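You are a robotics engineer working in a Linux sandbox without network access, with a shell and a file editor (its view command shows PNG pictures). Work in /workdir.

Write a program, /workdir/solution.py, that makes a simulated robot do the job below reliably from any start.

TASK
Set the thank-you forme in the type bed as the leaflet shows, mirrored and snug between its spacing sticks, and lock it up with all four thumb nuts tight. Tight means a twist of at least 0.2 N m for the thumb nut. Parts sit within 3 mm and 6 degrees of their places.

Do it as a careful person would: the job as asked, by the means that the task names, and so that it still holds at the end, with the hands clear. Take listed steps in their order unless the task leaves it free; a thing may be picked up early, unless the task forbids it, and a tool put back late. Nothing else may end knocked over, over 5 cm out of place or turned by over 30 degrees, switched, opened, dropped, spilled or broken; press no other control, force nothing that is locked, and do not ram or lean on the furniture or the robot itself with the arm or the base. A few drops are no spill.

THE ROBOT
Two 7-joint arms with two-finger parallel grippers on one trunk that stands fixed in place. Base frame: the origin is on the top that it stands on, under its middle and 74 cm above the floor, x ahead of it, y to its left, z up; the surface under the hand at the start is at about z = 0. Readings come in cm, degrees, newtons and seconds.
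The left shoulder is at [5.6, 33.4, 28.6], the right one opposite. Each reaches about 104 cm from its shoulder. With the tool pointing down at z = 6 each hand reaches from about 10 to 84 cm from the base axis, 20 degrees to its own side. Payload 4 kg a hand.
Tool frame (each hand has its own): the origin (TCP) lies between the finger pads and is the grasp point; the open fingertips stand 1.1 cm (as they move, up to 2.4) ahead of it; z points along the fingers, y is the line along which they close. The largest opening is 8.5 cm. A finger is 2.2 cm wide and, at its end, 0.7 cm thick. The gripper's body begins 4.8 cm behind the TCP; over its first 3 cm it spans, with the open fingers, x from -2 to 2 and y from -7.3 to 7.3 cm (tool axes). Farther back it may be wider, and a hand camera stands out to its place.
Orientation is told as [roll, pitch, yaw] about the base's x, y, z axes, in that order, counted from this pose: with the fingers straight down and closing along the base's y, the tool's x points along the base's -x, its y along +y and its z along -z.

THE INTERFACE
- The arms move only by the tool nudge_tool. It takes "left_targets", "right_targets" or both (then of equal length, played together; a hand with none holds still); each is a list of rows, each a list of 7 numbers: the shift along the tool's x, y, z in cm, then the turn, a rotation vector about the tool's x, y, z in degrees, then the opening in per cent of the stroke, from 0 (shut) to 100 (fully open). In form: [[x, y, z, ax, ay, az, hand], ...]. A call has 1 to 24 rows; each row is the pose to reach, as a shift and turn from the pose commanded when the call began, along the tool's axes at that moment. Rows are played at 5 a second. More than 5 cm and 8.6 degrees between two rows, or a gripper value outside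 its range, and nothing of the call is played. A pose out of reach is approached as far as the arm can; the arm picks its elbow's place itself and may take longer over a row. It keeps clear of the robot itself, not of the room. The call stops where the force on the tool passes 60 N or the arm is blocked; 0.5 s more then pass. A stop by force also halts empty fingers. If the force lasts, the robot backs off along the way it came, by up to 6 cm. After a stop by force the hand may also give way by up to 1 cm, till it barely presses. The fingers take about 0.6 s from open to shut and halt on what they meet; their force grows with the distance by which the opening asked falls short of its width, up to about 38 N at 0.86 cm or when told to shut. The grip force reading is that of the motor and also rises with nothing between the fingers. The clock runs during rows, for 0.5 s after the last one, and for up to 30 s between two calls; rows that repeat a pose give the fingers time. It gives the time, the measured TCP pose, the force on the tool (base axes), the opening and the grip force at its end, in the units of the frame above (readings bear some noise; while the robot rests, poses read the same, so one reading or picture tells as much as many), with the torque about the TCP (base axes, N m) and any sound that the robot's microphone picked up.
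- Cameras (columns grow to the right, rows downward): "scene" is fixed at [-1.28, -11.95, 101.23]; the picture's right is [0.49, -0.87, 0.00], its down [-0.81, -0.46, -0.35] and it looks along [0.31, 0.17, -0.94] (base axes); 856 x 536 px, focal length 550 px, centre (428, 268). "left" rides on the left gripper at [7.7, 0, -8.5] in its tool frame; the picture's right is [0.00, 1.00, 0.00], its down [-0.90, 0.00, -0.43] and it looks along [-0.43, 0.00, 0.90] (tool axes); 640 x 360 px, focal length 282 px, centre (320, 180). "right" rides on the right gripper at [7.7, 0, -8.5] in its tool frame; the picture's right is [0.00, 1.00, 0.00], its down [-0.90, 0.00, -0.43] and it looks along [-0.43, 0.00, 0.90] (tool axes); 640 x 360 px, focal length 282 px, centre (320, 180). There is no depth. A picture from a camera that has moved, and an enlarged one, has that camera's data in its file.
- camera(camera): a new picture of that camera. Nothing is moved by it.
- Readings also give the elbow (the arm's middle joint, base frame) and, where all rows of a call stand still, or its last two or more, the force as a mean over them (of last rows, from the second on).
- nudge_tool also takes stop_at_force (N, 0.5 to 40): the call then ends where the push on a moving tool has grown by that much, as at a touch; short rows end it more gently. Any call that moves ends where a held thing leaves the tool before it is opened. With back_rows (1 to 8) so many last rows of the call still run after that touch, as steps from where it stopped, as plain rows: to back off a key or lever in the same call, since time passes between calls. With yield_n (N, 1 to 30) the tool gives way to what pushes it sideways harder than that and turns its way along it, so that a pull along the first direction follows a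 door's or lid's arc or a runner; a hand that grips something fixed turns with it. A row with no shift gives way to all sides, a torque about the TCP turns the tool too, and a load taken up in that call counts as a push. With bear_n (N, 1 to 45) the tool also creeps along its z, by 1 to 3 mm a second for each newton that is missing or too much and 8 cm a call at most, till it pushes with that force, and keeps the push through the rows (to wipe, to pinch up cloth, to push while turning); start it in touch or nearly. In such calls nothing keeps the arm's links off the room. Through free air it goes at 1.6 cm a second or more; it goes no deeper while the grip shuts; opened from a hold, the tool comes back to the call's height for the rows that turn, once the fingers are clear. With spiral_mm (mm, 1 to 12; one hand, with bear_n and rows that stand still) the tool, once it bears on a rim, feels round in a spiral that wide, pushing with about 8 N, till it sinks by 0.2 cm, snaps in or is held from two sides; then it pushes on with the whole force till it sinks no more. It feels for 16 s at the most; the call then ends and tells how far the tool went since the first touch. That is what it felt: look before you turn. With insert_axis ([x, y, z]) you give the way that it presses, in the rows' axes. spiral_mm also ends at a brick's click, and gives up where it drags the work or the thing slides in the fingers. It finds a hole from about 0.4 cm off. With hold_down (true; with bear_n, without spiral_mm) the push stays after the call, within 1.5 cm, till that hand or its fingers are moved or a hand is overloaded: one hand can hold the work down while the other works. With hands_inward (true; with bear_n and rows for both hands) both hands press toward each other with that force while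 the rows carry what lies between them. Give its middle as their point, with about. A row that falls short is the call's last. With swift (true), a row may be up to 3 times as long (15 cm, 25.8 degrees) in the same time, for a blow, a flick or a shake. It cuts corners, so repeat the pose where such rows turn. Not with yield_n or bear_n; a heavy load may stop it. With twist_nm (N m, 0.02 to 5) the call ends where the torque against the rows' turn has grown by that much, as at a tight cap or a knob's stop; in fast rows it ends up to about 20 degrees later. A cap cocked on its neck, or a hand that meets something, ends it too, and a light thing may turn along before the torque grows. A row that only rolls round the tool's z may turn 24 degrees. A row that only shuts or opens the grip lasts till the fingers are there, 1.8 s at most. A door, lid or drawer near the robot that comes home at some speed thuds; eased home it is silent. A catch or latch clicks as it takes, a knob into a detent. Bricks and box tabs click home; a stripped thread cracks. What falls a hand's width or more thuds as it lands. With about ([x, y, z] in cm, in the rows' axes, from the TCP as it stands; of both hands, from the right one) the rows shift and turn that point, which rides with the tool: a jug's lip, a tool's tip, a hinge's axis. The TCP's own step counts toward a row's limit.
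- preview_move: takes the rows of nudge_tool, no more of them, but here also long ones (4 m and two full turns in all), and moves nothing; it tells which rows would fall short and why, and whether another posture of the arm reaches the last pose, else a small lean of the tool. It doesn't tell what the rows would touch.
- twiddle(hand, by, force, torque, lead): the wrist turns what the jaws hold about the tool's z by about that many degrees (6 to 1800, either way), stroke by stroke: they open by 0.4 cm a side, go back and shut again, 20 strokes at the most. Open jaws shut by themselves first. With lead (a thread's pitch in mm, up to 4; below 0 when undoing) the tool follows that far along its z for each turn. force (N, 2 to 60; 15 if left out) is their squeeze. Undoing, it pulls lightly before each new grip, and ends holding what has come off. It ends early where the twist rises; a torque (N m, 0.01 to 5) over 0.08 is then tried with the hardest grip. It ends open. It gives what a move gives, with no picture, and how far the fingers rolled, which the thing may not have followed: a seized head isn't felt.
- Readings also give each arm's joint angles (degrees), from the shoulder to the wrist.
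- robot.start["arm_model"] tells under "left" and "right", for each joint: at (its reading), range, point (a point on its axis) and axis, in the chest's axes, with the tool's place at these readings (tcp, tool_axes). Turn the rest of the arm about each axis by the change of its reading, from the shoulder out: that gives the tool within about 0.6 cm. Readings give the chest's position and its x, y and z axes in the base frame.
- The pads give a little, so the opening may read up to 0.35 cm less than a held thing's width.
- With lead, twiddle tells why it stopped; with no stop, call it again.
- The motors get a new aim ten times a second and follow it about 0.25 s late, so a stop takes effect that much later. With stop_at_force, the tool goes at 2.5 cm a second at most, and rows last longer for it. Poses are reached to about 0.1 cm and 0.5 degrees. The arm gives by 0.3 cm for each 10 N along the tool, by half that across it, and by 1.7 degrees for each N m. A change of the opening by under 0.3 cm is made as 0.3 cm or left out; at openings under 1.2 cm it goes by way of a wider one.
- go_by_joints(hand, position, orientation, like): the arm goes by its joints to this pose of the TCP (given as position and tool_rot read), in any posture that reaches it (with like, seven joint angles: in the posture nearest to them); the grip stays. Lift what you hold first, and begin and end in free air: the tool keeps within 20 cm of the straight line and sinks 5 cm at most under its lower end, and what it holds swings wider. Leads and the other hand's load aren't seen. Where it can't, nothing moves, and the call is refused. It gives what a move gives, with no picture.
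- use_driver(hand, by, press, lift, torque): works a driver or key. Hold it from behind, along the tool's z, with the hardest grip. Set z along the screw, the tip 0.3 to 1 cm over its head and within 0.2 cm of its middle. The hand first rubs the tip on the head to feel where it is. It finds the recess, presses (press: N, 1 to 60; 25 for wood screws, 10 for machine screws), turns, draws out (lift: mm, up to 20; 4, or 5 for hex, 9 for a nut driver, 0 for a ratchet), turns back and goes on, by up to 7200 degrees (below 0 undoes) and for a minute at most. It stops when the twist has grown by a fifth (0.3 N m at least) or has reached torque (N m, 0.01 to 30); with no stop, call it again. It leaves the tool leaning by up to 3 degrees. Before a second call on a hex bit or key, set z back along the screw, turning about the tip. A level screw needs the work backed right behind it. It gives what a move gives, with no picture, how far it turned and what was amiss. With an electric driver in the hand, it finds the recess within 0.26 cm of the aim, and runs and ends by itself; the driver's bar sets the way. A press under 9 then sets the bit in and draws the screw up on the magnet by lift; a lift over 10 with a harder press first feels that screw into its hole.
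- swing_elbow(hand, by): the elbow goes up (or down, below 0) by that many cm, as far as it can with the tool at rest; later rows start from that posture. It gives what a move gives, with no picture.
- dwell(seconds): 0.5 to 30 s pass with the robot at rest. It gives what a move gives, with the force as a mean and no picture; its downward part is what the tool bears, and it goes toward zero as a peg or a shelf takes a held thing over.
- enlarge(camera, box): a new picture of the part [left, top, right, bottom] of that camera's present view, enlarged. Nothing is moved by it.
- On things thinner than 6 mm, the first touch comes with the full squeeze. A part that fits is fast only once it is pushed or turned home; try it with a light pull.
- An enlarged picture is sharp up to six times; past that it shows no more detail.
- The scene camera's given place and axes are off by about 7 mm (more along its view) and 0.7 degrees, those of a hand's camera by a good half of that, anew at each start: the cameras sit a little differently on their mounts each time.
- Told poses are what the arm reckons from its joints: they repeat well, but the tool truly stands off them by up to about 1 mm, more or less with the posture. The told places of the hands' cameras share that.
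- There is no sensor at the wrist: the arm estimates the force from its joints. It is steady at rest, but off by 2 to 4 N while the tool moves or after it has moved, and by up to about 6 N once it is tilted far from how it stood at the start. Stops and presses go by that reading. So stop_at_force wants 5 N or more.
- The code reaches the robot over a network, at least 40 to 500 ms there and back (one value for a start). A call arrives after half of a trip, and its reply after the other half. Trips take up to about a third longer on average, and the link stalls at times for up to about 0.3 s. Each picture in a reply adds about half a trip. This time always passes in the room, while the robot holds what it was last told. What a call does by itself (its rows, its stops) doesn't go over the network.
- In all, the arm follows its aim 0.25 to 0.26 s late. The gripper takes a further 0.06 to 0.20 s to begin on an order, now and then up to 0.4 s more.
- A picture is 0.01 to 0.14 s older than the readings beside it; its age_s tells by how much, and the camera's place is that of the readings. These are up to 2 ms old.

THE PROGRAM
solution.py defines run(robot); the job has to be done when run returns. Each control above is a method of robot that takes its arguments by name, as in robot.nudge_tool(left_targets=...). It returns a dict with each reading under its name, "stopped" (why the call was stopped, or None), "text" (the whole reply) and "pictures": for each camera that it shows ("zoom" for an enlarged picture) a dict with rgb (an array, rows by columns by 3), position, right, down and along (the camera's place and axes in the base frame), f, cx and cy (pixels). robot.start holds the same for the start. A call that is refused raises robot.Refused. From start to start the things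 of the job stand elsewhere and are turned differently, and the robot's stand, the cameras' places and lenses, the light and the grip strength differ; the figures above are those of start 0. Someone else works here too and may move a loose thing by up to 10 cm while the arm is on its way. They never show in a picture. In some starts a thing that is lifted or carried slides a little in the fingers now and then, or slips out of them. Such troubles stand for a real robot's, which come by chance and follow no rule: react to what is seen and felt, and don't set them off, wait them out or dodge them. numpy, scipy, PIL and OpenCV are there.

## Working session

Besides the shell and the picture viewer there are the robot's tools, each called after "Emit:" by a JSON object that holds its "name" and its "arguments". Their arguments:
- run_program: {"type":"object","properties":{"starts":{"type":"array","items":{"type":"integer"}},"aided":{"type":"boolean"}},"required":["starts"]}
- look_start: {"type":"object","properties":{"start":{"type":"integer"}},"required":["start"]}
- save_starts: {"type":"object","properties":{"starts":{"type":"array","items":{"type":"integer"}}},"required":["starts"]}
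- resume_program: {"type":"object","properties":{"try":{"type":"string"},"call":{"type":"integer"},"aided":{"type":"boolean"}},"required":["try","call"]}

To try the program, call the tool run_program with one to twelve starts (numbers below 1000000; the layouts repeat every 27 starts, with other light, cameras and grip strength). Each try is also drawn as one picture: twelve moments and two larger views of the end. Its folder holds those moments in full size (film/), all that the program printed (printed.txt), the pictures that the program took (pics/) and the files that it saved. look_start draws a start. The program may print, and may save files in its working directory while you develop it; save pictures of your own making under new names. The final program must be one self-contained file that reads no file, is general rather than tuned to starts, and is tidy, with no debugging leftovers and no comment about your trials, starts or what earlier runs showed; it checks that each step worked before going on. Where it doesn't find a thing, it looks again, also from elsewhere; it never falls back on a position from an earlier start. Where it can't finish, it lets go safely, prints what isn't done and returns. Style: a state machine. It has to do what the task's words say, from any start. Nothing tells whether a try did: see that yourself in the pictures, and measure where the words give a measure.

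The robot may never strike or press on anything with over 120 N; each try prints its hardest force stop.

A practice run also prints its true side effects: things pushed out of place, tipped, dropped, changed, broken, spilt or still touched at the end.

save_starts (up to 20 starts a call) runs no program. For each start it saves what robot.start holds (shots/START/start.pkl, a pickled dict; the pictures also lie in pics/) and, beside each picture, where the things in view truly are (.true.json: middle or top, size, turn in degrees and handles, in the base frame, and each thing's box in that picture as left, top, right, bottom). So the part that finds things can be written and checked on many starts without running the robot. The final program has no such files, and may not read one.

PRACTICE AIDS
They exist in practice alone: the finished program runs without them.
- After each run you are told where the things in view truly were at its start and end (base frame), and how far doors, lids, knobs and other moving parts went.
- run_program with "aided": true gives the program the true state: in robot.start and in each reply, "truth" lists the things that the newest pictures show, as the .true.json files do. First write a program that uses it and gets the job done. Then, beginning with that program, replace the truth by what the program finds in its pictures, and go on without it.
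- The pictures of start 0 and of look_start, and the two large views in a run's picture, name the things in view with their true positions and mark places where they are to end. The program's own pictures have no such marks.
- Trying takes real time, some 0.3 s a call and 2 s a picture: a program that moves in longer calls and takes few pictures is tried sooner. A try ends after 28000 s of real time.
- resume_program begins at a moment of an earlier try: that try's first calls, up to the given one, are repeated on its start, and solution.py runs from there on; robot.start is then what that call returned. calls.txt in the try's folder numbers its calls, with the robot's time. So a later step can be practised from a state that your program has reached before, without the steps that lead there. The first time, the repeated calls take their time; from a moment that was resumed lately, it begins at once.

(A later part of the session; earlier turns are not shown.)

```bash
cd /workdir/dev && cat mk.sh hooks.py hooks_run.py && wc -l *.py
```

```text
cd /workdir/dev; cat p1_model.py p2_vision.py p3_arm.py p4_job.py > core.py
if [ "$1" = final ]; then cp core.py ../solution.py; else cat core.py hooks.py hooks_run.py $@ > ../solution.py; fi
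python3 -c "import ast;ast.parse(open('/workdir/solution.py').read())"

# ================= development harness =================
import time as _time, pickle as _pickle, traceback as _tb
_LOG=open('log.txt','w',buffering=1); _VIEWS=[]; _N=[0]; _TRUTH=[None]
def _log(*a): print(*a,file=_LOG)
def _p(T): return '(%.2f %.2f %.2f y%.1f t%.1f)'%(*T[:3,3],heading(T[:,0]),np.degrees(np.arccos(np.clip(abs(T[2,2]),0,1))))
_call=Rig.call
def _call2(self,control,**a):
    t=_time.time(); _N[0]+=1
    try: r=_call(self,control,**a)
    except Trouble as e: _N[0]-=1; _log('   refused',e); raise
    if r.get('truth'): _TRUTH[0]=r['truth']
    h=a.get('hand') or a.get('camera') or ('left' if 'left_targets' in a else 'right')
    if 'left_position' in r:
        _log('   #%d %s %s n%d'%(_N[0],control[:5],h[0],len(a.get(h+'_targets',[]))),{k:v for k,v in a.items() if 'targets' not in k and k!='hand'} or '',*[str(r[h+'_'+k]).replace(' ','') for k in('position','tool_rot','wrist_force','finger_gap')],'q',np.round(r[h+'_joint angles']).astype(int)[[2,3,5,6]],'t%.0f'%r['clock'],(r['stopped'] or '')[:90],{k:v for k,v in r.items() if not k.startswith(('left','right','chest','truth','text','pictures','stopped','clock'))} or '')
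    return r
Rig.call=_call2
_look=Arm.look
def _look2(self,points=None):
    v=_look(self,points); v.n=_N[0]
    _VIEWS.append(dict(n=_N[0],arm=self.name,gap=self.gap,err=self.mount_error,col=v.table_colour,tool=self.pose,truth=_TRUTH[0],bed=_JOB[0].bed)); _log('   #%d look'%_N[0],self.name,'f%.0f'%v.f)
    return v
Arm.look=_look2
_JOB=[None]
def _cmp(t):
    if not _TRUTH[0]: return ''
    b=min(_TRUTH[0],key=lambda u:norm(np.array(u['centre'])-t.pose[:3,3]))
    d=t.pose[:3,3]-b['centre']
    return '' if norm(d)>2 else '~%s d(%.2f %.2f %.2f) y%.0f tilt%d'%(b['name'].replace('letter ','')[:7],*d,wrap(heading(t.pose[:,0])-b['yaw']-180),b['tilt'])
def _t(t): return '%s %s q%.2f %s'%(t.shape.name,_p(t.pose),t.quality,_cmp(t))
_T0=_time.time(); _LAST=[None]
def print(*a): _log('PRINT',*a)
def _wrap(name):
    f=getattr(Job,name)
    def g(self,*a,**k):
        _log('STATE',name,self.slot.label if self.slot else '','#%d real %.0f'%(_N[0],_time.time()-_T0))
        r=f(self,*a,**k)
        if name=='calibrate':
            _log(' bed',_p(self.bed),*[(between(np.eye(4),a.mount_error).round(2).tolist(),a.table_colour.round(2)) for a in self.rig.arms])
        if name in('survey','search'):
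            _log(' case',self.case and _p(self.case[0]),'found',sorted(t.shape.name[-5:] for t in self.things))
            for t in self.things:
                if name=='survey' or t.shape is self.slot.shape: _log('  thing',_t(t))
        if name=='choose' and r==self.pick:
            t=self.transfer; _log(' plan',t.arm.name,t.finish.__name__,'cost %.0f w%.1f open %.1f'%(t.grip.cost,t.grip.width,t.opening),_p(t.grip.tool(self.thing.pose)),'->',_p(t.goal))
        return r
    g.__name__=name; setattr(Job,name,g)
for _n in 'find_bed calibrate survey choose search pick carry put_down slide_sort push_stick lay_bar start_nut tighten check recover finish inspect press_bar rescue set_aside roll_stick'.split():
    if hasattr(Job,_n): _wrap(_n)
_fe=fit_edges
def fit_edges(shape,views,lp,spread,reach):
    import sys
    x,q=_fe(shape,views,lp,spread,reach); f=sys._getframe(1); names=[]
    while f and len(names)<4: names.append(f.f_code.co_name); f=f.f_back
    who=[n for n in names if n in('measure_hold','calibrate','look_at_bed','check','inspect')]
    if who: _log('  fit',who[0],shape.name,np.round(x,2).tolist(),'q%.2f'%q)
    return x,q
_sa=Job.see_again
def _sa2(self,view,thing):
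    r=_sa(self,view,thing); _log(' seen',r and _t(r)); return r
Job.see_again=_sa2
_mh=Job.measure_hold
def _mh2(self):
    r=_mh(self); _log(' hold',r,_t(Thing(self.thing.shape,self.arm.pose@self.transfer.grip.held))); return r
Job.measure_hold=_mh2
def run(robot):
    job=_JOB[0]=Job(robot)
    try: job.run()
    except Exception: _log(_tb.format_exc())
    if job.bed is not None: _log('BED',job.bed[0,3],job.bed[1,3],heading(job.bed[:,0]))
    _log('END real %.0f'%(_time.time()-_T0))
    _pickle.dump(_VIEWS,open('views.pkl','wb'))
  1312 core.py
    30 hooks.py
    42 hooks_run.py
    11 hooks_survey.py
    67 lib0.py
    58 m1.py
    26 m2.py
    28 m3.py
    30 meas.py
    12 mont.py
   272 p1_model.py
   247 p2_vision.py
   236 p3_arm.py
   557 p4_job.py
    18 t1.py
  2946 total
```

```bash
cd /workdir/dev && cat p1_model.py p2_vision.py
```

```text
"""Sets the thank-you forme in the type bed and locks it up.

The hand cameras are calibrated on the bed. The parts are then found by colour and glyph and
put in one by one in the leaflet's order. Lengths are in cm, angles in degrees, and poses are
4 x 4 matrices. The bed's frame lies on the table under the inner corner of its two fences,
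with x along the lines of type and y from the head of the forme to its foot.
"""
from dataclasses import dataclass
from itertools import islice, product

import cv2
import numpy as np
from numpy.linalg import inv, norm
from scipy.ndimage import gaussian_filter1d
from scipy.spatial.transform import Rotation


class Trouble(Exception):
    """A step did not go as planned."""


# ---------------------------------------------------------------- poses

def shift(x=0.0, y=0.0, z=0.0):
    pose = np.eye(4)
    pose[:3, 3] = x, y, z
    return pose


def turn(x=0.0, y=0.0, z=0.0):
    pose = np.eye(4)
    pose[:3, :3] = cv2.Rodrigues(np.radians([float(x), float(y), float(z)]))[0]
    return pose


def motion(six):
    return shift(*six[:3]) @ turn(*six[3:6])


def between(a, b):
    """The shift and rotation vector from pose a to pose b, in a's axes."""
    step = inv(a) @ b
    return np.r_[step[:3, 3], Rotation.from_matrix(step[:3, :3]).as_rotvec(degrees=True)]


def apply(pose, points):
    return np.asarray(points, float) @ pose[:3, :3].T + pose[:3, 3]


def heading(vector):
    return np.degrees(np.arctan2(vector[1], vector[0]))


def wrap(angle):
    return (angle + 180) % 360 - 180


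def apart(a, b):
    """The level distance between two poses."""
    return norm(a[:2, 3] - b[:2, 3])


def box_distance(points, pose, size):
    """Signed distances of points from a box."""
    out = np.abs(apply(inv(pose), points)) - np.asarray(size) / 2
    return norm(np.maximum(out, 0), axis=-1) + np.minimum(out.max(axis=-1), 0)


# ---------------------------------------------------------------- the parts

PLATE_Z, FENCE_Z, STUD_Z, CASE_Z = 1.0, 2.19, 3.4, 0.5
BED_X, BED_Y, FENCE = 18.6, 16.085, 1.385
BED_MIDDLE = np.array([(BED_X - FENCE) / 2, (BED_Y - FENCE) / 2, PLATE_Z])
STUDS = [(16.81, 2.1), (16.81, 8.5), (9.71, 14.26), (3.31, 14.26)]
BAR_HOLES = [(-3.2, 1.2), (3.2, 1.2)]
SORT_DEPTH, SORT_HEIGHT, RELIEF = 3.4, 2.3, 0.3
LINES = [["T", "H", "A", "N", "K"], ["heart", "Y", "O", "U", "heart"]]

# Each sort's width, and its glyph's outline and counter as x,y pairs in tenths of a millimetre.
GLYPHS = {
    "T": (2.3, "-99,-149 99,-149 99,-60 56,-60 56,-91 38,-91 38,89 55,89 55,149 -55,149 -55,89 "
               "-38,89 -38,-91 -56,-91 -56,-60 -99,-60"),
    "H": (2.8, "-123,-149 -8,-149 -8,-89 -23,-89 -23,-27 23,-27 23,-89 8,-89 8,-149 123,-149 "
               "123,-89 108,-89 108,89 123,89 123,149 8,149 8,89 23,89 23,23 -23,23 -23,89 -8,89 "
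               "-8,149 -123,149 -123,89 -108,89 -108,-89 -123,-89"),
    "A": (2.7, "-54,-149 55,-149 106,89 119,89 119,149 1,149 1,89 19,89 14,53 -31,53 -36,89 "
               "-17,89 -17,149 -119,149 -119,89 -106,89|-9,-66 -24,13 7,13"),
    "N": (2.5, "-108,-149 -24,-149 43,12 43,-89 32,-89 32,-149 108,-149 108,-89 95,-89 95,149 "
               "31,149 -43,-30 -43,89 -32,89 -32,149 -108,149 -108,89 -96,89 -96,-89 -108,-89"),
    "K": (2.6, "-113,-149 -7,-149 -7,-89 -20,-89 -20,-32 25,-89 9,-89 9,-149 113,-149 113,-89 "
               "99,-89 51,-32 101,89 113,89 113,149 39,149 -7,28 -20,45 -20,89 -7,89 -7,149 "
               "-113,149 -113,89 -99,89 -99,-89 -113,-89"),
    "Y": (2.95, "-131,-149 2,-149 2,-89 -9,-89 14,-32 36,-89 26,-89 26,-149 131,-149 131,-89 "
                "117,-89 49,46 49,89 66,89 66,149 -65,149 -65,89 -48,89 -48,46 -118,-89 -131,-89"),
    "O": (2.4, "0,-150 32,-145 60,-131 82,-104 96,-68 103,-24 103,24 96,68 82,104 60,131 32,145 "
               "0,150 -32,145 -60,131 -82,104 -96,68 -103,24 -103,-24 -96,-68 -82,-104 -60,-131 "
               "-32,-145|0,-85 -14,-79 -20,-62 -20,62 -14,79 0,85 14,79 20,62 20,-62 14,-79"),
    "U": (3.25, "-146,-149 -3,-149 -3,-89 -18,-89 -18,68 -10,82 6,86 22,82 30,68 30,-89 14,-89 "
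                "14,-149 146,-149 146,-89 127,-89 126,56 114,97 94,123 57,142 0,149 -50,143 "
                "-90,125 -113,97 -126,56 -127,-89 -146,-89"),
    "E": (2.2, "-93,-149 92,-149 92,-37 33,-37 33,-92 -3,-92 -3,-24 22,-24 22,17 -3,17 -3,87 "
               "33,87 33,28 92,28 92,149 -93,149 -93,89 -80,89 -80,-89 -93,-89"),
    "R": (3.05, "-136,-149 47,-149 78,-141 104,-121 119,-89 120,-48 109,-15 80,10 106,21 118,49 "
                "119,89 135,89 135,149 26,149 23,38 11,24 -19,20 -19,89 3,89 3,149 -136,149 "
                "-136,89 -119,89 -119,-89 -136,-89|-20,-91 -20,-24 8,-24 22,-36 22,-80 10,-91"),
    "heart": (2.15, "0,-66 19,-87 42,-95 65,-89 83,-73 92,-44 89,-22 78,-1 17,64 0,96 -17,64 "
                    "-78,-1 -89,-22 -92,-44 -83,-73 -65,-89 -42,-95 -19,-87"),
}

# Weights on log R, G, B whose sum falls on leaving a surface of that colour.
RED, BLUE, BRASS = (1, -1, 0), (-1, 0, 1), (0, 1, -1)
WOOD, DARK, STEEL = (-0.3, 1.6, -1), (0, -1, 0), (-1, -0.5, 1)


def rectangle(x, y):
    return np.array([(-x, -y), (x, -y), (x, y), (-x, y)]) / 2


def circle(radius, centre=(0, 0), corners=20):
    angles = np.arange(corners) * 2 * np.pi / corners
    return np.c_[np.cos(angles), np.sin(angles)] * radius / np.cos(np.pi / corners) + centre


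def edge(a, b, face, other_face, outward, contrast, pitch):
    """Sample rows of an edge that shows when just one of its two faces is toward the camera."""
    a, b = np.array(a, float), np.array(b, float)
    count = max(1, round(norm(b - a) / pitch))
    return [(a + (b - a) * (k + 0.5) / count, (b - a) / norm(b - a), face, other_face, outward,
             contrast) for k in range(count)]


def walls(outline):
    """The ends and the outward normal of each side of an anticlockwise outline."""
    return [(a, b, np.array([b[1] - a[1], a[0] - b[0], 0]) / norm(b - a))
            for a, b in zip(outline, np.roll(outline, -1, axis=0))]


def prism(outline, low, high, contrast, pitch, uprights=True):
    """The edges that can make up the silhouette of an extruded outline."""
    up = np.array([0, 0, 1.0])
    rows, sides = [], walls(outline)
    for k, (a, b, wall) in enumerate(sides):
        rows += edge((*a, high), (*b, high), up, wall, wall + up, contrast, pitch)
        rows += edge((*a, low), (*b, low), -up, wall, wall - up, contrast, pitch)
        if uprights:
            before = sides[k - 1][2]
            rows += edge((*a, low), (*a, high), before, wall, before + wall, contrast, pitch)
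    return rows


def hole(centre, radius, z):
    return [row for a, b, wall in walls(circle(radius, centre))
            for row in edge((*a, z), (*b, z), (0, 0, z), (0, 0, 0), wall, (-1, 0, 0), 1)]


@dataclass(eq=False)
class Shape:
    name: str
    kind: str
    size: np.ndarray
    edges: np.ndarray
    glyph: tuple = ()

    def __post_init__(self):
        self.size, self.edges = np.array(self.size, float), np.array(self.edges, float)
        self.corners = np.array(list(product((-0.5, 0.5), repeat=3))) * self.size


def sort_shape(name):
    width, text = GLYPHS[name]
    glyph = tuple(np.array([pair.split(",") for pair in ring.split()], float) / 100
                  for ring in text.split("|"))
    top = SORT_HEIGHT / 2
    rows = prism(rectangle(width, SORT_DEPTH), -top, top - RELIEF, WOOD, 0.25)
    for ring in glyph:
        rows += prism(ring, top - RELIEF, top, RED if name == "heart" else DARK, 0.15, False)
    return Shape(name, "sort", (width, SORT_DEPTH, SORT_HEIGHT), rows, glyph)


def bed_shape():
    size = np.array([BED_X + FENCE, BED_Y + FENCE, 2 * PLATE_Z])
    rows = []
    for a, b, wall in walls(rectangle(*size[:2]) + BED_MIDDLE[:2]):
        for z, up in ((0, -1), (FENCE_Z if wall.sum() < 0 else PLATE_Z, 1)):
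            rows += edge((*a, z), (*b, z), (0, 0, up), wall, wall + (0, 0, up), STEEL, 0.4)
    return Shape("bed", "bed", size, rows)


BED = bed_shape()
SORTS = {name: sort_shape(name) for name in GLYPHS}
STICK = Shape("spacing stick", "stick", (13, 1.2, 1.4),
              prism(rectangle(13, 1.2), -0.7, 0.7, BLUE, 0.15))
BAR = Shape("lock bar", "bar", (10.4, 5, 1.3),
            prism(rectangle(10.4, 5), -0.65, 0.65, RED, 0.3)
            + [row for centre in BAR_HOLES for row in hole(centre, 0.33, 0.65)])
NUT = Shape("thumb nut", "nut", (2.45, 2.45, 1.6),
            prism(circle(1.225, corners=48), -0.8, 0.8, BRASS, 0.3) + hole((0, 0), 0.29, 0.8))

# The fences and studs as boxes in the bed's frame.
BED_BOXES = [(shift(BED_MIDDLE[0], -FENCE / 2), (BED.size[0], FENCE, 2 * FENCE_Z)),
             (shift(-FENCE / 2, BED_MIDDLE[1]), (FENCE, BED.size[1], 2 * FENCE_Z)),
             *((shift(*stud), (0.6, 0.6, 2 * STUD_Z)) for stud in STUDS)]


@dataclass(eq=False)
class Thing:
    shape: Shape
    pose: np.ndarray
    quality: float = 0.0


@dataclass(eq=False)
class Slot:
    """A part's place in the bed's frame."""
    label: str
    shape: Shape
    pose: np.ndarray
    filled: bool = False
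    tight: bool = False
    tries: int = 0

    @property
    def done(self):
        return self.filled and (self.tight or self.shape is not NUT)


def leaflet_slots():
    """The places of all parts, in the order of the leaflet's steps."""
    slots, y = [], 0.0
    for number, line in enumerate(LINES + [[]], 1):
        slots.append(Slot(f"spacing stick {number}", STICK,
                          shift(*(STICK.size / 2 + (0, y, PLATE_Z)))))
        x, y = 0.0, y + STICK.size[1]
        for name in line:
            shape = SORTS[name]
            slots.append(Slot(f"{name} in line {number}", shape,
                              shift(*(shape.size / 2 + (x, y, PLATE_Z)))))
            x += shape.size[0]
        y += SORT_DEPTH
    for label, studs, yaw in (("side", STUDS[:2], -90), ("foot", STUDS[2:], 0)):
        over_studs = shift(*np.mean(studs, axis=0), PLATE_Z + BAR.size[2] / 2)
        slots.append(Slot(f"{label} lock bar", BAR,
                          over_studs @ turn(z=yaw) @ shift(y=-BAR_HOLES[0][1])))
    for number, stud in enumerate(STUDS, 1):
        slots.append(Slot(f"thumb nut {number}", NUT,
                          shift(*stud, PLATE_Z + BAR.size[2] + NUT.size[2] / 2)))
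    return slots


# ---------------------------------------------------------------- the hand

DOWN = turn(y=180)
CAMERA = shift(7.7, 0, -8.5) @ turn(y=-25.5) @ turn(z=90)
PICTURE, FOCAL = np.array([640, 360]), 282
STROKE = 8.5


def fingertip(gap):
    """How far the fingertips stand ahead of the TCP at this opening."""
    return np.sqrt(5.75 ** 2 - (gap / 2 - 0.55) ** 2) - 3.32


def finger_hulls(gap):
    """Corner points of the convex pieces of both fingers, in the tool's frame."""
    y, z = gap / 2, fingertip(gap)
    pieces = [[(1.1, y, z), (1.1, y + 0.75, z), (1.1, y, z - 3.8), (1.1, y + 0.75, z - 3.8)],
              [(0.8, y + 0.7, z - 1.6), (1.4, y, z - 3.8), (1.4, y + 2.6, z - 3.8)],
              [(2, y, z - 3.8), (2, y + 2.8, z - 3.8), (2, 0, -6), (2, 7.3, -6)]]
    return [np.array([(front * x, side * y, z) for x, y, z in piece for front in (-1, 1)])
            for piece in pieces for side in (-1, 1)]


# ---------------------------------------------------------------- seeing

GOOD_FIT = 0.6


class View:
    """A hand camera's picture with the camera's pose."""

    def __init__(self, picture, gap, mount_error, table_colour):
        told = shift(*picture["position"])
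        told[:3, :3] = np.transpose([picture["right"], picture["down"], picture["along"]])
        self.pose = told @ mount_error
        self.f = picture["f"]
        self.centre = np.array([picture["cx"], picture["cy"]]) - 0.5
        self.rgb = np.asarray(picture["rgb"], np.float32)
        self.log_colour = np.log(cv2.GaussianBlur(self.rgb, (0, 0), 0.8) + 4)
        self.table_colour = table_colour
        self.clear = np.pad(np.ones(np.subtract(self.rgb.shape[:2], 4), np.uint8), 2)
        for hull in finger_hulls(gap - 0.1):
            corners = self.pixels(apply(inv(CAMERA @ mount_error), hull))
            cv2.fillConvexPoly(self.clear, cv2.convexHull(corners.astype(np.int32)), 0)

    def pixels(self, local):
        return self.centre + self.f * local[..., :2] / np.maximum(local[..., 2:], 0.1)

    def project(self, points):
        return self.pixels(apply(inv(self.pose), points))

    def ground(self, pixels, z):
        """Where the rays through these pixels meet the level z."""
        flat = (np.asarray(pixels, float) - self.centre) / self.f
        rays = np.concatenate([flat, np.ones_like(flat[..., :1])], -1) @ self.pose[:3, :3].T
        return self.pose[:3, 3] + rays * (z - self.pose[2, 3]) / np.minimum(rays[..., 2:], -0.05)

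    def shows(self, points):
        return sample(self.clear, self.project(points)[None])[0] > 0

    def mask(self, kind):
        """The pixels that have the colour of this kind of thing, judged against the table's."""
        colour = self.log_colour - self.table_colour
        red, yellow = colour[..., 0] - colour[..., 1], colour[..., 1] - colour[..., 2]
        light = colour[..., 1] - np.percentile(colour[..., 1], 75)
        masks = {"bar": red > 0.55,
                 "stick": (red < -0.33) & (yellow < -0.28),
                 "nut": (yellow > 0.55) & (red > 0.1) & (red < 0.55),
                 "sort": (yellow > 0.15) & (red > -0.03) & (red < 0.25),
                 "bed": (red + yellow < -0.1) & (red > -0.33) & (light < -0.25),
                 "case": (red > 0.14) & (red < 0.55) & (yellow < 0.3),
                 "table": (np.abs(red) < 0.1) & (np.abs(yellow) < 0.14) & (light > -0.6)}
        return masks[kind].astype(np.uint8) & self.clear

    def blobs(self, kind, z):
        """The rectangle round each patch of a kind's colour at level z: pose, length, width."""
        mask = cv2.morphologyEx(self.mask(kind), cv2.MORPH_OPEN, np.ones((3, 3), np.uint8))
        for contour in cv2.findContours(mask, cv2.RETR_EXTERNAL, cv2.CHAIN_APPROX_NONE)[0]:
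            outline = self.ground(contour[:, 0], z)[:, :2].astype(np.float32)
            centre, (length, width), yaw = cv2.minAreaRect(outline)
            if width > length:
                length, width, yaw = width, length, yaw + 90
            if cv2.contourArea(outline) > max(1.5, 0.45 * length * width):
                yield shift(*centre, z) @ turn(z=yaw), length, width


def clues(view, kind, centre, radius, scale=5):
    """The places within a radius where a kind's colour gathers, the plainest first."""
    ticks = np.arange(-radius, radius, 1 / scale)
    grid = np.stack([*np.meshgrid(ticks, ticks), np.zeros((len(ticks),) * 2)], -1) + (*centre[:2], 1.8)
    density = cv2.GaussianBlur(sample(view.mask(kind).astype(np.float32), view.project(grid)), (0, 0), 1.2 * scale)
    places = []
    while density.max() > 0.07 and len(places) < 20:
        places.append(grid[np.unravel_index(density.argmax(), density.shape)])
        density[norm(grid - places[-1], axis=-1) < 4] = 0
    return places


def sample(image, pixels):
    pixels = np.clip(pixels, -9, 9999).astype(np.float32)
    return cv2.remap(image, pixels[..., 0], pixels[..., 1], cv2.INTER_LINEAR)


def find_edges(shape, view, local, reach):
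    """Looks across each visible edge of a shape, posed in the camera's frame, for its image.

    Returns the edge points, the pixels found, the normals there, whether an edge was
    found at all, and the picture's scale in pixels to the cm."""
    points, along, face, other_face, outward, contrast = shape.edges.transpose(1, 0, 2)
    sight = inv(local)[:3, 3] - points
    pixels = view.pixels(apply(local, points))
    shown = ((sight * face).sum(1) > 0) != ((sight * other_face).sum(1) > 0)
    shown &= sample(view.clear, pixels[None])[0] > 0
    if shown.sum() < 12:
        return None
    points, pixels = points[shown], pixels[shown]
    tangent = view.pixels(apply(local, points + 0.01 * along[shown])) - pixels
    tangent /= norm(tangent, axis=1, keepdims=True) + 1e-12
    normal = tangent[:, ::-1] * (1, -1)
    outside = view.pixels(apply(local, points + 0.01 * outward[shown])) - pixels
    normal *= np.sign((normal * outside).sum(1))[:, None]

    scale = view.f / np.median(apply(local, points)[:, 2])
    radius = np.clip(reach * scale, 2.5, 60)
    steps = np.arange(-radius - 3, radius + 3.1, 0.5)
    across = pixels[:, None] + normal[:, None] * steps[:, None]
    profile = np.mean([sample(view.rgb, across + k * tangent[:, None]) for k in (-1, 0, 1)], axis=0)
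    slope = gaussian_filter1d(profile, 1.6, axis=1, order=1)
    fall = -(gaussian_filter1d(np.log(profile + 8), 2, axis=1, order=1)
             * contrast[shown, None]).sum(2) * sample(view.clear, across)
    gate = np.clip(2 * fall / (np.abs(fall).max(1, keepdims=True) + 1e-6), 0, 1)
    score = norm(slope, axis=2) * gate
    best = np.argmax((score * np.exp(-0.5 * (steps / radius) ** 2))[:, 5:-5], axis=1) + 5
    rows = np.arange(len(best))
    before, peak, after = (score[rows, best + k] for k in (-1, 0, 1))
    fine = np.clip((after - before) / np.maximum(2 * (2 * peak - before - after), 1e-6), -1, 1)
    found = pixels + normal * (steps[best] + 0.5 * fine)[:, None]
    return points, found, normal, (fall[rows, best] > 0.012) & (peak > 0.8), scale


def fit_edges(shape, views, local_pose, spread, reach):
    """Finds the x for which the shape at local_pose(x, view) best meets the pictures' edges.

    spread is how far each part of x is expected to be from zero. Also returns the share of
    the edges that are met."""
    spread = np.asarray(spread, float)
    x = np.zeros(len(spread))
    for radius in np.geomspace(reach, 0.06, 6):
        marks = [(view, find_edges(shape, view, local_pose(x, view), radius)) for view in views]
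        marks = [(view, *mark) for view, mark in marks if mark]
        if not marks:
            return x, 0.0

        def misses(guess):
            return np.concatenate([
                ((view.pixels(apply(local_pose(guess, view), points)) - found) * normal).sum(1)
                for view, points, found, normal, _, _ in marks])

        real = np.concatenate([mark[4] for mark in marks])
        scale = np.mean([mark[5] for mark in marks])
        for _ in range(4):
            miss = misses(x)
            slopes = np.transpose([(misses(x + step) - miss) * 1e3 for step in np.diag(spread) / 1e3])
            weight = real / (1 + (miss / max(0.6, radius * scale / 3)) ** 2) * 60 * len(marks) / len(miss)
            weighted = slopes.T * weight
            x = x - spread * np.linalg.solve(weighted @ slopes + np.eye(len(x)),
                                             weighted @ miss + x / spread)
    return x, float(np.mean(real / (1 + (misses(x) / max(1.2, 0.045 * scale)) ** 4)))


LYING = (1, 1, 0.02, 0.05, 0.05, 10)
ANY_LEVEL = (1, 1, 0.5, 3, 3, 10)


def fit(shape, pose, views, spread=LYING, reach=0.5):
    """The thing of this shape that the views show near the given pose."""
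    x, quality = fit_edges(shape, views, lambda x, view: inv(view.pose) @ pose @ motion(x),
                           spread, reach)
    return Thing(shape, pose @ motion(x), quality)


def best_fit(shape, poses, views, spread=LYING, reach=0.5):
    return max((fit(shape, pose, views, spread, reach) for pose in poses),
               key=lambda thing: thing.quality)


def find_bed(view):
    """The bed's pose, or None. Its studs, which stand out on the plate, tell which way it lies."""
    def stud_contrast(pose):
        patches = [apply(pose, np.add(list(product(np.linspace(-0.6, 0.6, 9), repeat=2)), stud)
                         @ np.eye(2, 3) + (0, 0, STUD_Z - 0.8)) for stud in STUDS]
        return np.median([sample(spots, view.project(patch)[None]).max() for patch in patches])

    spots = cv2.morphologyEx(view.log_colour[..., 2], cv2.MORPH_TOPHAT, np.ones((11, 11)))
    for pose, length, width in view.blobs("bed", PLATE_Z):
        if 17 < length < 25 and 14 < width < 23:
            beds = [fit(BED, pose @ turn(z=yaw) @ shift(*-BED_MIDDLE), [view],
                        (2, 2, 0.5, 0.4, 0.4, 10), 1.5) for yaw in range(0, 360, 90)]
            poses = [bed.pose for bed in beds if bed.quality > GOOD_FIT]
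            best = max(poses, key=stud_contrast, default=None)
            if best is not None and stud_contrast(best) > 0.2:
                return shift(*best[:2, 3]) @ turn(z=heading(best[:, 0]))
    return None


def find_plain_parts(view, floor):
    """The sticks, bars and nuts that lie flat. floor(pose) is the level that they lie on."""
    things = []
    for shape in (STICK, BAR, NUT):
        for pose, length, width in view.blobs(shape.kind, shape.size[2] / 2):
            if -1 < length - shape.size[0] < 2.2 and -0.6 < width - shape.size[1] < 2:
                pose[:3, 3] = view.ground(view.project(pose[:3, 3]), floor(pose) + pose[2, 3])
                ways = [pose, pose @ turn(z=180)] if shape is BAR else [pose]
                things.append(best_fit(shape, ways, [view]))
    return [thing for thing in things if thing.quality > GOOD_FIT]


def face_picture(shape, scale):
    """A sort's face, wood bright and glyph dark, at so many pixels to the cm."""
    size = np.floor(shape.size[:2] * scale).astype(int)
    face = np.ones(size[::-1] * 8, np.float32)
    cv2.fillPoly(face, [np.round((ring * scale + size / 2) * 8 - 0.5).astype(np.int32)
                        for ring in shape.glyph], 0)
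    return cv2.GaussianBlur(cv2.resize(face, tuple(size), interpolation=cv2.INTER_AREA), (0, 0), 0.6)


def find_sorts(view, centre, radius, floor, scale=9):
    """The sorts that stand face up within a radius, told apart by their glyphs."""
    level = floor(shift(*centre[:2])) + SORT_HEIGHT - RELIEF / 2
    ticks = np.arange(-radius - 2, radius + 2, 1 / scale)
    grid = np.stack([*np.meshgrid(ticks, ticks), np.zeros((len(ticks),) * 2)], -1)
    green = cv2.GaussianBlur(view.rgb[..., 1], (0, 0), 0.4 * view.f / view.pose[2, 3] / scale)
    faces = {shape: face_picture(shape, scale) for shape in SORTS.values()}
    wood = view.mask("sort").astype(np.float32)
    matches = []
    for yaw in range(0, 180, 5):
        plane = shift(*centre[:2], level) @ turn(z=yaw)
        pixels = view.pixels(apply(inv(view.pose) @ plane, grid))
        plan = sample(green, pixels)
        wooden = cv2.blur(sample(wood, pixels), (3 * scale,) * 2) > 0.06
        if not wooden.any():
            continue
        for (shape, face), half_turns in product(faces.items(), (0, 1)):
            score = cv2.matchTemplate(plan, np.rot90(face, 2 * half_turns).copy(), cv2.TM_CCOEFF_NORMED)
            for row, column in np.argwhere((score > 0.55) & (score == cv2.dilate(score, None))):
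                if wooden[row + face.shape[0] // 2, column + face.shape[1] // 2]:
                    y, x = ticks[[row, column]] + (np.array(face.shape) - 1) / 2 / scale
                    matches.append(Thing(shape, plane @ shift(x, y) @ turn(z=180 * half_turns),
                                         score[row, column]))
    matches.sort(key=lambda match: -match.quality)
    things = []
    while matches:
        first, rivals = matches[0], {}
        for match in matches:
            if apart(match.pose, first.pose) < 1 and match.quality > first.quality - 0.12:
                rivals.setdefault((match.shape, match.pose[:3, 0] @ first.pose[:3, 0] > 0), match)
        matches = [match for match in matches if apart(match.pose, first.pose) > 2]
        fits = []
        for match in list(rivals.values())[:4]:
            pose = match.pose.copy()
            base = floor(pose)
            pose[:3, 3] = view.ground(view.project(pose[:3, 3]), base + SORT_HEIGHT - RELIEF / 2)
            pose[2, 3] = base + SORT_HEIGHT / 2
            thing = fit(match.shape, pose, [view], reach=0.15)
            fits.append((thing.quality + match.quality, thing))
        things.append(max(fits, key=lambda pair: pair[0])[1])
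    return [thing for thing in things if thing.quality > GOOD_FIT
            and view.shows(apply(thing.pose, thing.shape.corners[1::2])).all()]
```

```bash
cd /workdir/dev && cat p3_arm.py
```

```text
# ---------------------------------------------------------------- moving

SHOULDERS = {"left": np.array([6, 33, 28.6]), "right": np.array([6, -33, 28.6])}
WRIST = (0, 0, -31)
WRIST_REACH = (25.8, 71.8)
ROLL_MARGIN = 14

# Balls that cover the hand, in the tool's frame: x, y, z, radius.
HAND_BALLS = np.array([(0, 0, 0, 1.5), (0, 3.2, -2.5, 2.2), (0, -3.2, -2.5, 2.2),
                       (0, 4.8, -6.3, 2.5), (0, -4.8, -6.3, 2.5), (0, 0, -9, 4), (0, 0, -15, 4.7),
                       (0, 0, -22, 4.7), (0, 0, -30, 6), (8, 0, -9.5, 3.2),
                       (5.5, 2.5, -17, 3), (5.5, -2.5, -17, 3)])
# The robot's mast, its foot, its bracket and the arms' columns: pose, size, rounding.
ROBOT_BOXES = [(shift(), (0, 0, 200), 3), (shift(), (0, 0, 8), 5.3), (shift(-1.5, 0, 9), (18, 5.5, 3), 0),
               *((shift(*shoulder[:2]), (0, 0, 60), 5.5) for shoulder in SHOULDERS.values())]
# The room that the leaflet on its stand and the wall behind it may take, in the bed's frame.
ROOM_BOXES = [(shift(10, -9) @ turn(x=31) @ shift(0, -5, 15), (54, 10, 31), 0),
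              (shift(0, -86), (400, 100, 400), 0)]


def lean_and_yaw(tool):
    """Splits a tool's orientation into a turn about the vertical and a lean that follows it."""
    axis = np.cross((0, 0, -1), tool[:3, 2])
    lean = axis / (norm(axis) + 1e-12) * np.degrees(np.arctan2(norm(axis), -tool[2, 2]))
    return lean, heading(-(turn(*-lean) @ tool)[:, 0])


def raised(pose, height):
    return shift(z=height) @ pose


class Rig:
    """The robot with its newest readings."""

    def __init__(self, robot):
        self.robot = robot
        self.readings = robot.start
        self.obstacles = list(ROBOT_BOXES)
        self.arms = [Arm(self, "left"), Arm(self, "right")]

    def call(self, control, **arguments):
        try:
            reply = getattr(self.robot, control)(**arguments)
        except self.robot.Refused as refusal:
            raise Trouble(f"{control} was refused: {refusal}") from refusal
        if "left_position" in reply:
            self.readings = reply
        return reply


class Arm:
    def __init__(self, rig, name):
        self.rig, self.name = rig, name
        self.shoulder = SHOULDERS[name]
        self.side = np.sign(self.shoulder[1])
        self.opening = STROKE
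        self.parked = False
        self.mount_error = np.eye(4)
        self.table_colour = None

    def reading(self, name):
        return np.array(self.rig.readings[f"{self.name}_{name}"], float)

    @property
    def other(self):
        return next(arm for arm in self.rig.arms if arm is not self)

    @property
    def gap(self):
        return float(self.reading("finger_gap"))

    @property
    def pose(self):
        roll, pitch, yaw = self.reading("tool_rot")
        return shift(*self.reading("position")) @ turn(z=yaw) @ turn(y=pitch) @ turn(x=roll) @ DOWN

    def bearing(self, tool):
        return heading(apply(tool, WRIST) - self.shoulder)

    def roll(self, tool):
        """The last joint's turn from its middle at this pose, with the elbow up."""
        return wrap(lean_and_yaw(tool)[1] - self.bearing(tool) - 180)

    def clearance(self, tool):
        """The least distance of the hand and forearm from the robot, the leaflet and the wall."""
        forearm = np.linspace(self.shoulder, apply(tool, WRIST), 8)[3:] + (0, 0, 8)
        centres = np.vstack([apply(tool, HAND_BALLS[:, :3]), forearm])
        radii = np.r_[HAND_BALLS[:, 3], [4.5] * len(forearm)]
        gaps = [box_distance(centres, pose, size) - rounding
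                for pose, size, rounding in self.rig.obstacles]
        return np.min(np.array(gaps) - radii)

    def reaches(self, tool):
        stretch = norm(apply(tool, WRIST) - self.shoulder)
        return (WRIST_REACH[0] < stretch < WRIST_REACH[1] and abs(self.bearing(tool)) < 115
                and norm((apply(tool, WRIST) - self.shoulder)[:2]) > 22
                and abs(self.roll(tool)) < 180 - ROLL_MARGIN and self.clearance(tool) > 0.5)

    @property
    def holding(self):
        return self.opening == 0 and self.gap > 0.7

    def rows(self, poses):
        here = self.pose
        return {f"{self.name}_targets": [[*between(here, pose).tolist(), 100 * self.opening / STROKE]
                                         for pose in poses]}

    def play(self, poses, **options):
        """Runs through the poses and comes to rest. Returns why it stopped early, or None."""
        for first in range(0, len(poses), 20):
            part = poses[first:first + 20]
            reply = self.rig.call("nudge_tool", **self.rows(part + part[-1:] * 2), **options)
            if reply["stopped"]:
                return reply["stopped"]
        return None

    def line(self, *goals, step=2.0, **options):
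        """Goes straight to each goal in turn. Returns why it stopped early, or None."""
        poses = [self.pose]
        for goal in goals:
            start, way = poses[-1], between(poses[-1], goal)
            count = int(max(norm(way[:3]) / step, norm(way[3:]) / 7)) + 1
            poses += [start @ motion(way * (k + 1) / count) for k in range(count)]
        return self.play(poses[1:], **options)

    def feel(self, goal, force=6, step=0.4):
        """Goes straight toward the goal, and tells whether a touch ended the move."""
        return bool(self.line(goal, step=step, stop_at_force=force))

    def settle(self, goal, within=0.025):
        """Corrects the small error that a move leaves."""
        for _ in range(5):
            error = between(self.pose, goal)
            if norm(error[:2]) < within and abs(error[2]) < 2 * within and norm(error[3:]) < 8 * within:
                break
            self.line(goal)

    def set_fingers(self, opening):
        opening = float(np.clip(opening, 0, STROKE))
        if opening != self.opening:
            self.opening = opening
            self.play([self.pose])

    def sweep(self, start, start_roll, goal, step):
        """Poses from start to goal that keep off the shoulder and the last joint's stops."""
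        (lean_a, yaw_a), (lean_b, _) = lean_and_yaw(start), lean_and_yaw(goal)
        wrist_a, wrist_b = apply(start, WRIST) - self.shoulder, apply(goal, WRIST) - self.shoulder
        nearest = min(norm(wrist_a[:2]), norm(wrist_b[:2]), WRIST_REACH[0] + 1)
        poses, last = [start], start
        for part in np.linspace(0, 1, 241)[1:]:
            wrist = wrist_a + (wrist_b - wrist_a) * part
            wrist[:2] *= max(1, nearest / norm(wrist[:2]))
            yaw = heading(wrist) + 180 + start_roll + (self.roll(goal) - start_roll) * part
            pose = (shift(*(self.shoulder + wrist)) @ turn(*(lean_a + (lean_b - lean_a) * part))
                    @ turn(z=yaw) @ DOWN @ inv(shift(*WRIST)))
            pose[2, 3] = start[2, 3] + (goal[2, 3] - start[2, 3]) * part
            way = between(poses[-1], pose)
            if norm(way[:3]) > step or norm(way[3:]) > 7.5:
                poses.append(last)
            last = pose
        return poses[1:] + [goal]

    def route(self, goal, step):
        """A clear way to the goal: straight, or else round by the open table ahead."""
        start = self.pose
        joint = -self.side * self.reading("joint angles")[6]
        roll = joint + wrap(self.roll(start) - joint)
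        needed = min(0.3, self.clearance(start) - 0.2)
        direct = self.sweep(start, roll, goal, step)
        if min(map(self.clearance, direct)) > needed:
            return direct
        middle = (start[:3, 3] + goal[:3, 3]) / 2
        for pull, rise in product((0.5, 1), (0, 10)):
            hub = shift(*(middle + pull * ((28, self.side * 10, middle[2]) - middle) + (0, 0, rise)))
            ends = [np.clip(self.roll(end) + self.bearing(end) - self.bearing(hub), -160, 160)
                    for end in (start, goal)]
            a, b = (hub @ turn(z=self.bearing(hub) + 180 + end) @ DOWN for end in ends)
            poses = (self.sweep(start, roll, a, step) + self.sweep(a, ends[0], b, step)
                     + self.sweep(b, ends[1], goal, step))
            if min(map(self.clearance, poses)) > needed:
                return poses
        raise Trouble("there is no clear way for the arm")

    def travel(self, goal, step=4.5):
        """Goes through free air to the goal, with the other arm out of the way."""
        if not self.other.parked:
            self.other.park()
        self.parked = False
        self.fly(goal, step)

    def fly(self, goal, step=4.5):
        self.raise_elbow()
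        for _ in range(2):
            stopped = self.play(self.route(goal, step))
            if stopped:
                raise Trouble(stopped)
            self.raise_elbow()
            error = between(self.pose, goal)
            if norm(error[:3]) < 0.6 and norm(error[3:]) < 3:
                return
        raise Trouble("the arm fell short")

    def raise_elbow(self):
        """Brings the elbow back over the line from shoulder to wrist if it has drifted off."""
        along = (apply(self.pose, WRIST) - self.shoulder)[:2]
        elbow = (self.reading("elbow") - self.shoulder)[:2]
        if abs(along[0] * elbow[1] - along[1] * elbow[0]) / norm(along) > 10:
            self.rig.call("swing_elbow", hand=self.name, by=30)

    def park(self):
        """Folds the arm away on its own side."""
        poses = [shift(*self.shoulder[:2], 20) @ turn(z=self.side * bearing) @ shift(29)
                 @ turn(z=180 + roll) @ DOWN for bearing in (70, 45, 20, 0, -20)
                 for roll in sorted((-110, 0, 110), key=lambda roll: abs(roll - self.roll(self.pose)))]
        self.fly(next((pose for pose in poses if self.reaches(pose)), poses[-1]))
        self.parked = True

    def look(self, points=None):
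        """Takes a picture, enlarged to the given points if there are any."""
        if points is None:
            picture = self.rig.call("camera", camera=self.name)["pictures"][self.name]
        else:
            local = apply(inv(self.pose @ CAMERA @ self.mount_error), points)
            pixels = np.clip(PICTURE / 2 + FOCAL * local[:, :2] / np.maximum(local[:, 2:], 1), 0, PICTURE)
            half = PICTURE / 2 * np.clip(((np.ptp(pixels, axis=0) + 24) / PICTURE).max(), 0.2, 1)
            centre = np.clip((pixels.min(0) + pixels.max(0)) / 2, half, PICTURE - half)
            box = np.round(np.r_[centre - half, centre + half]).astype(int).tolist()
            picture = self.rig.call("enlarge", camera=self.name, box=box)["pictures"]["zoom"]
        view = View(picture, self.gap, self.mount_error, self.table_colour)
        if view.table_colour is None:
            colours = view.log_colour[view.clear > 0]
            view.table_colour = np.median(colours[colours[:, 1] > np.median(colours[:, 1])]
                                          @ (np.eye(3) - [[0], [1], [0]]), axis=0)
        return view
```

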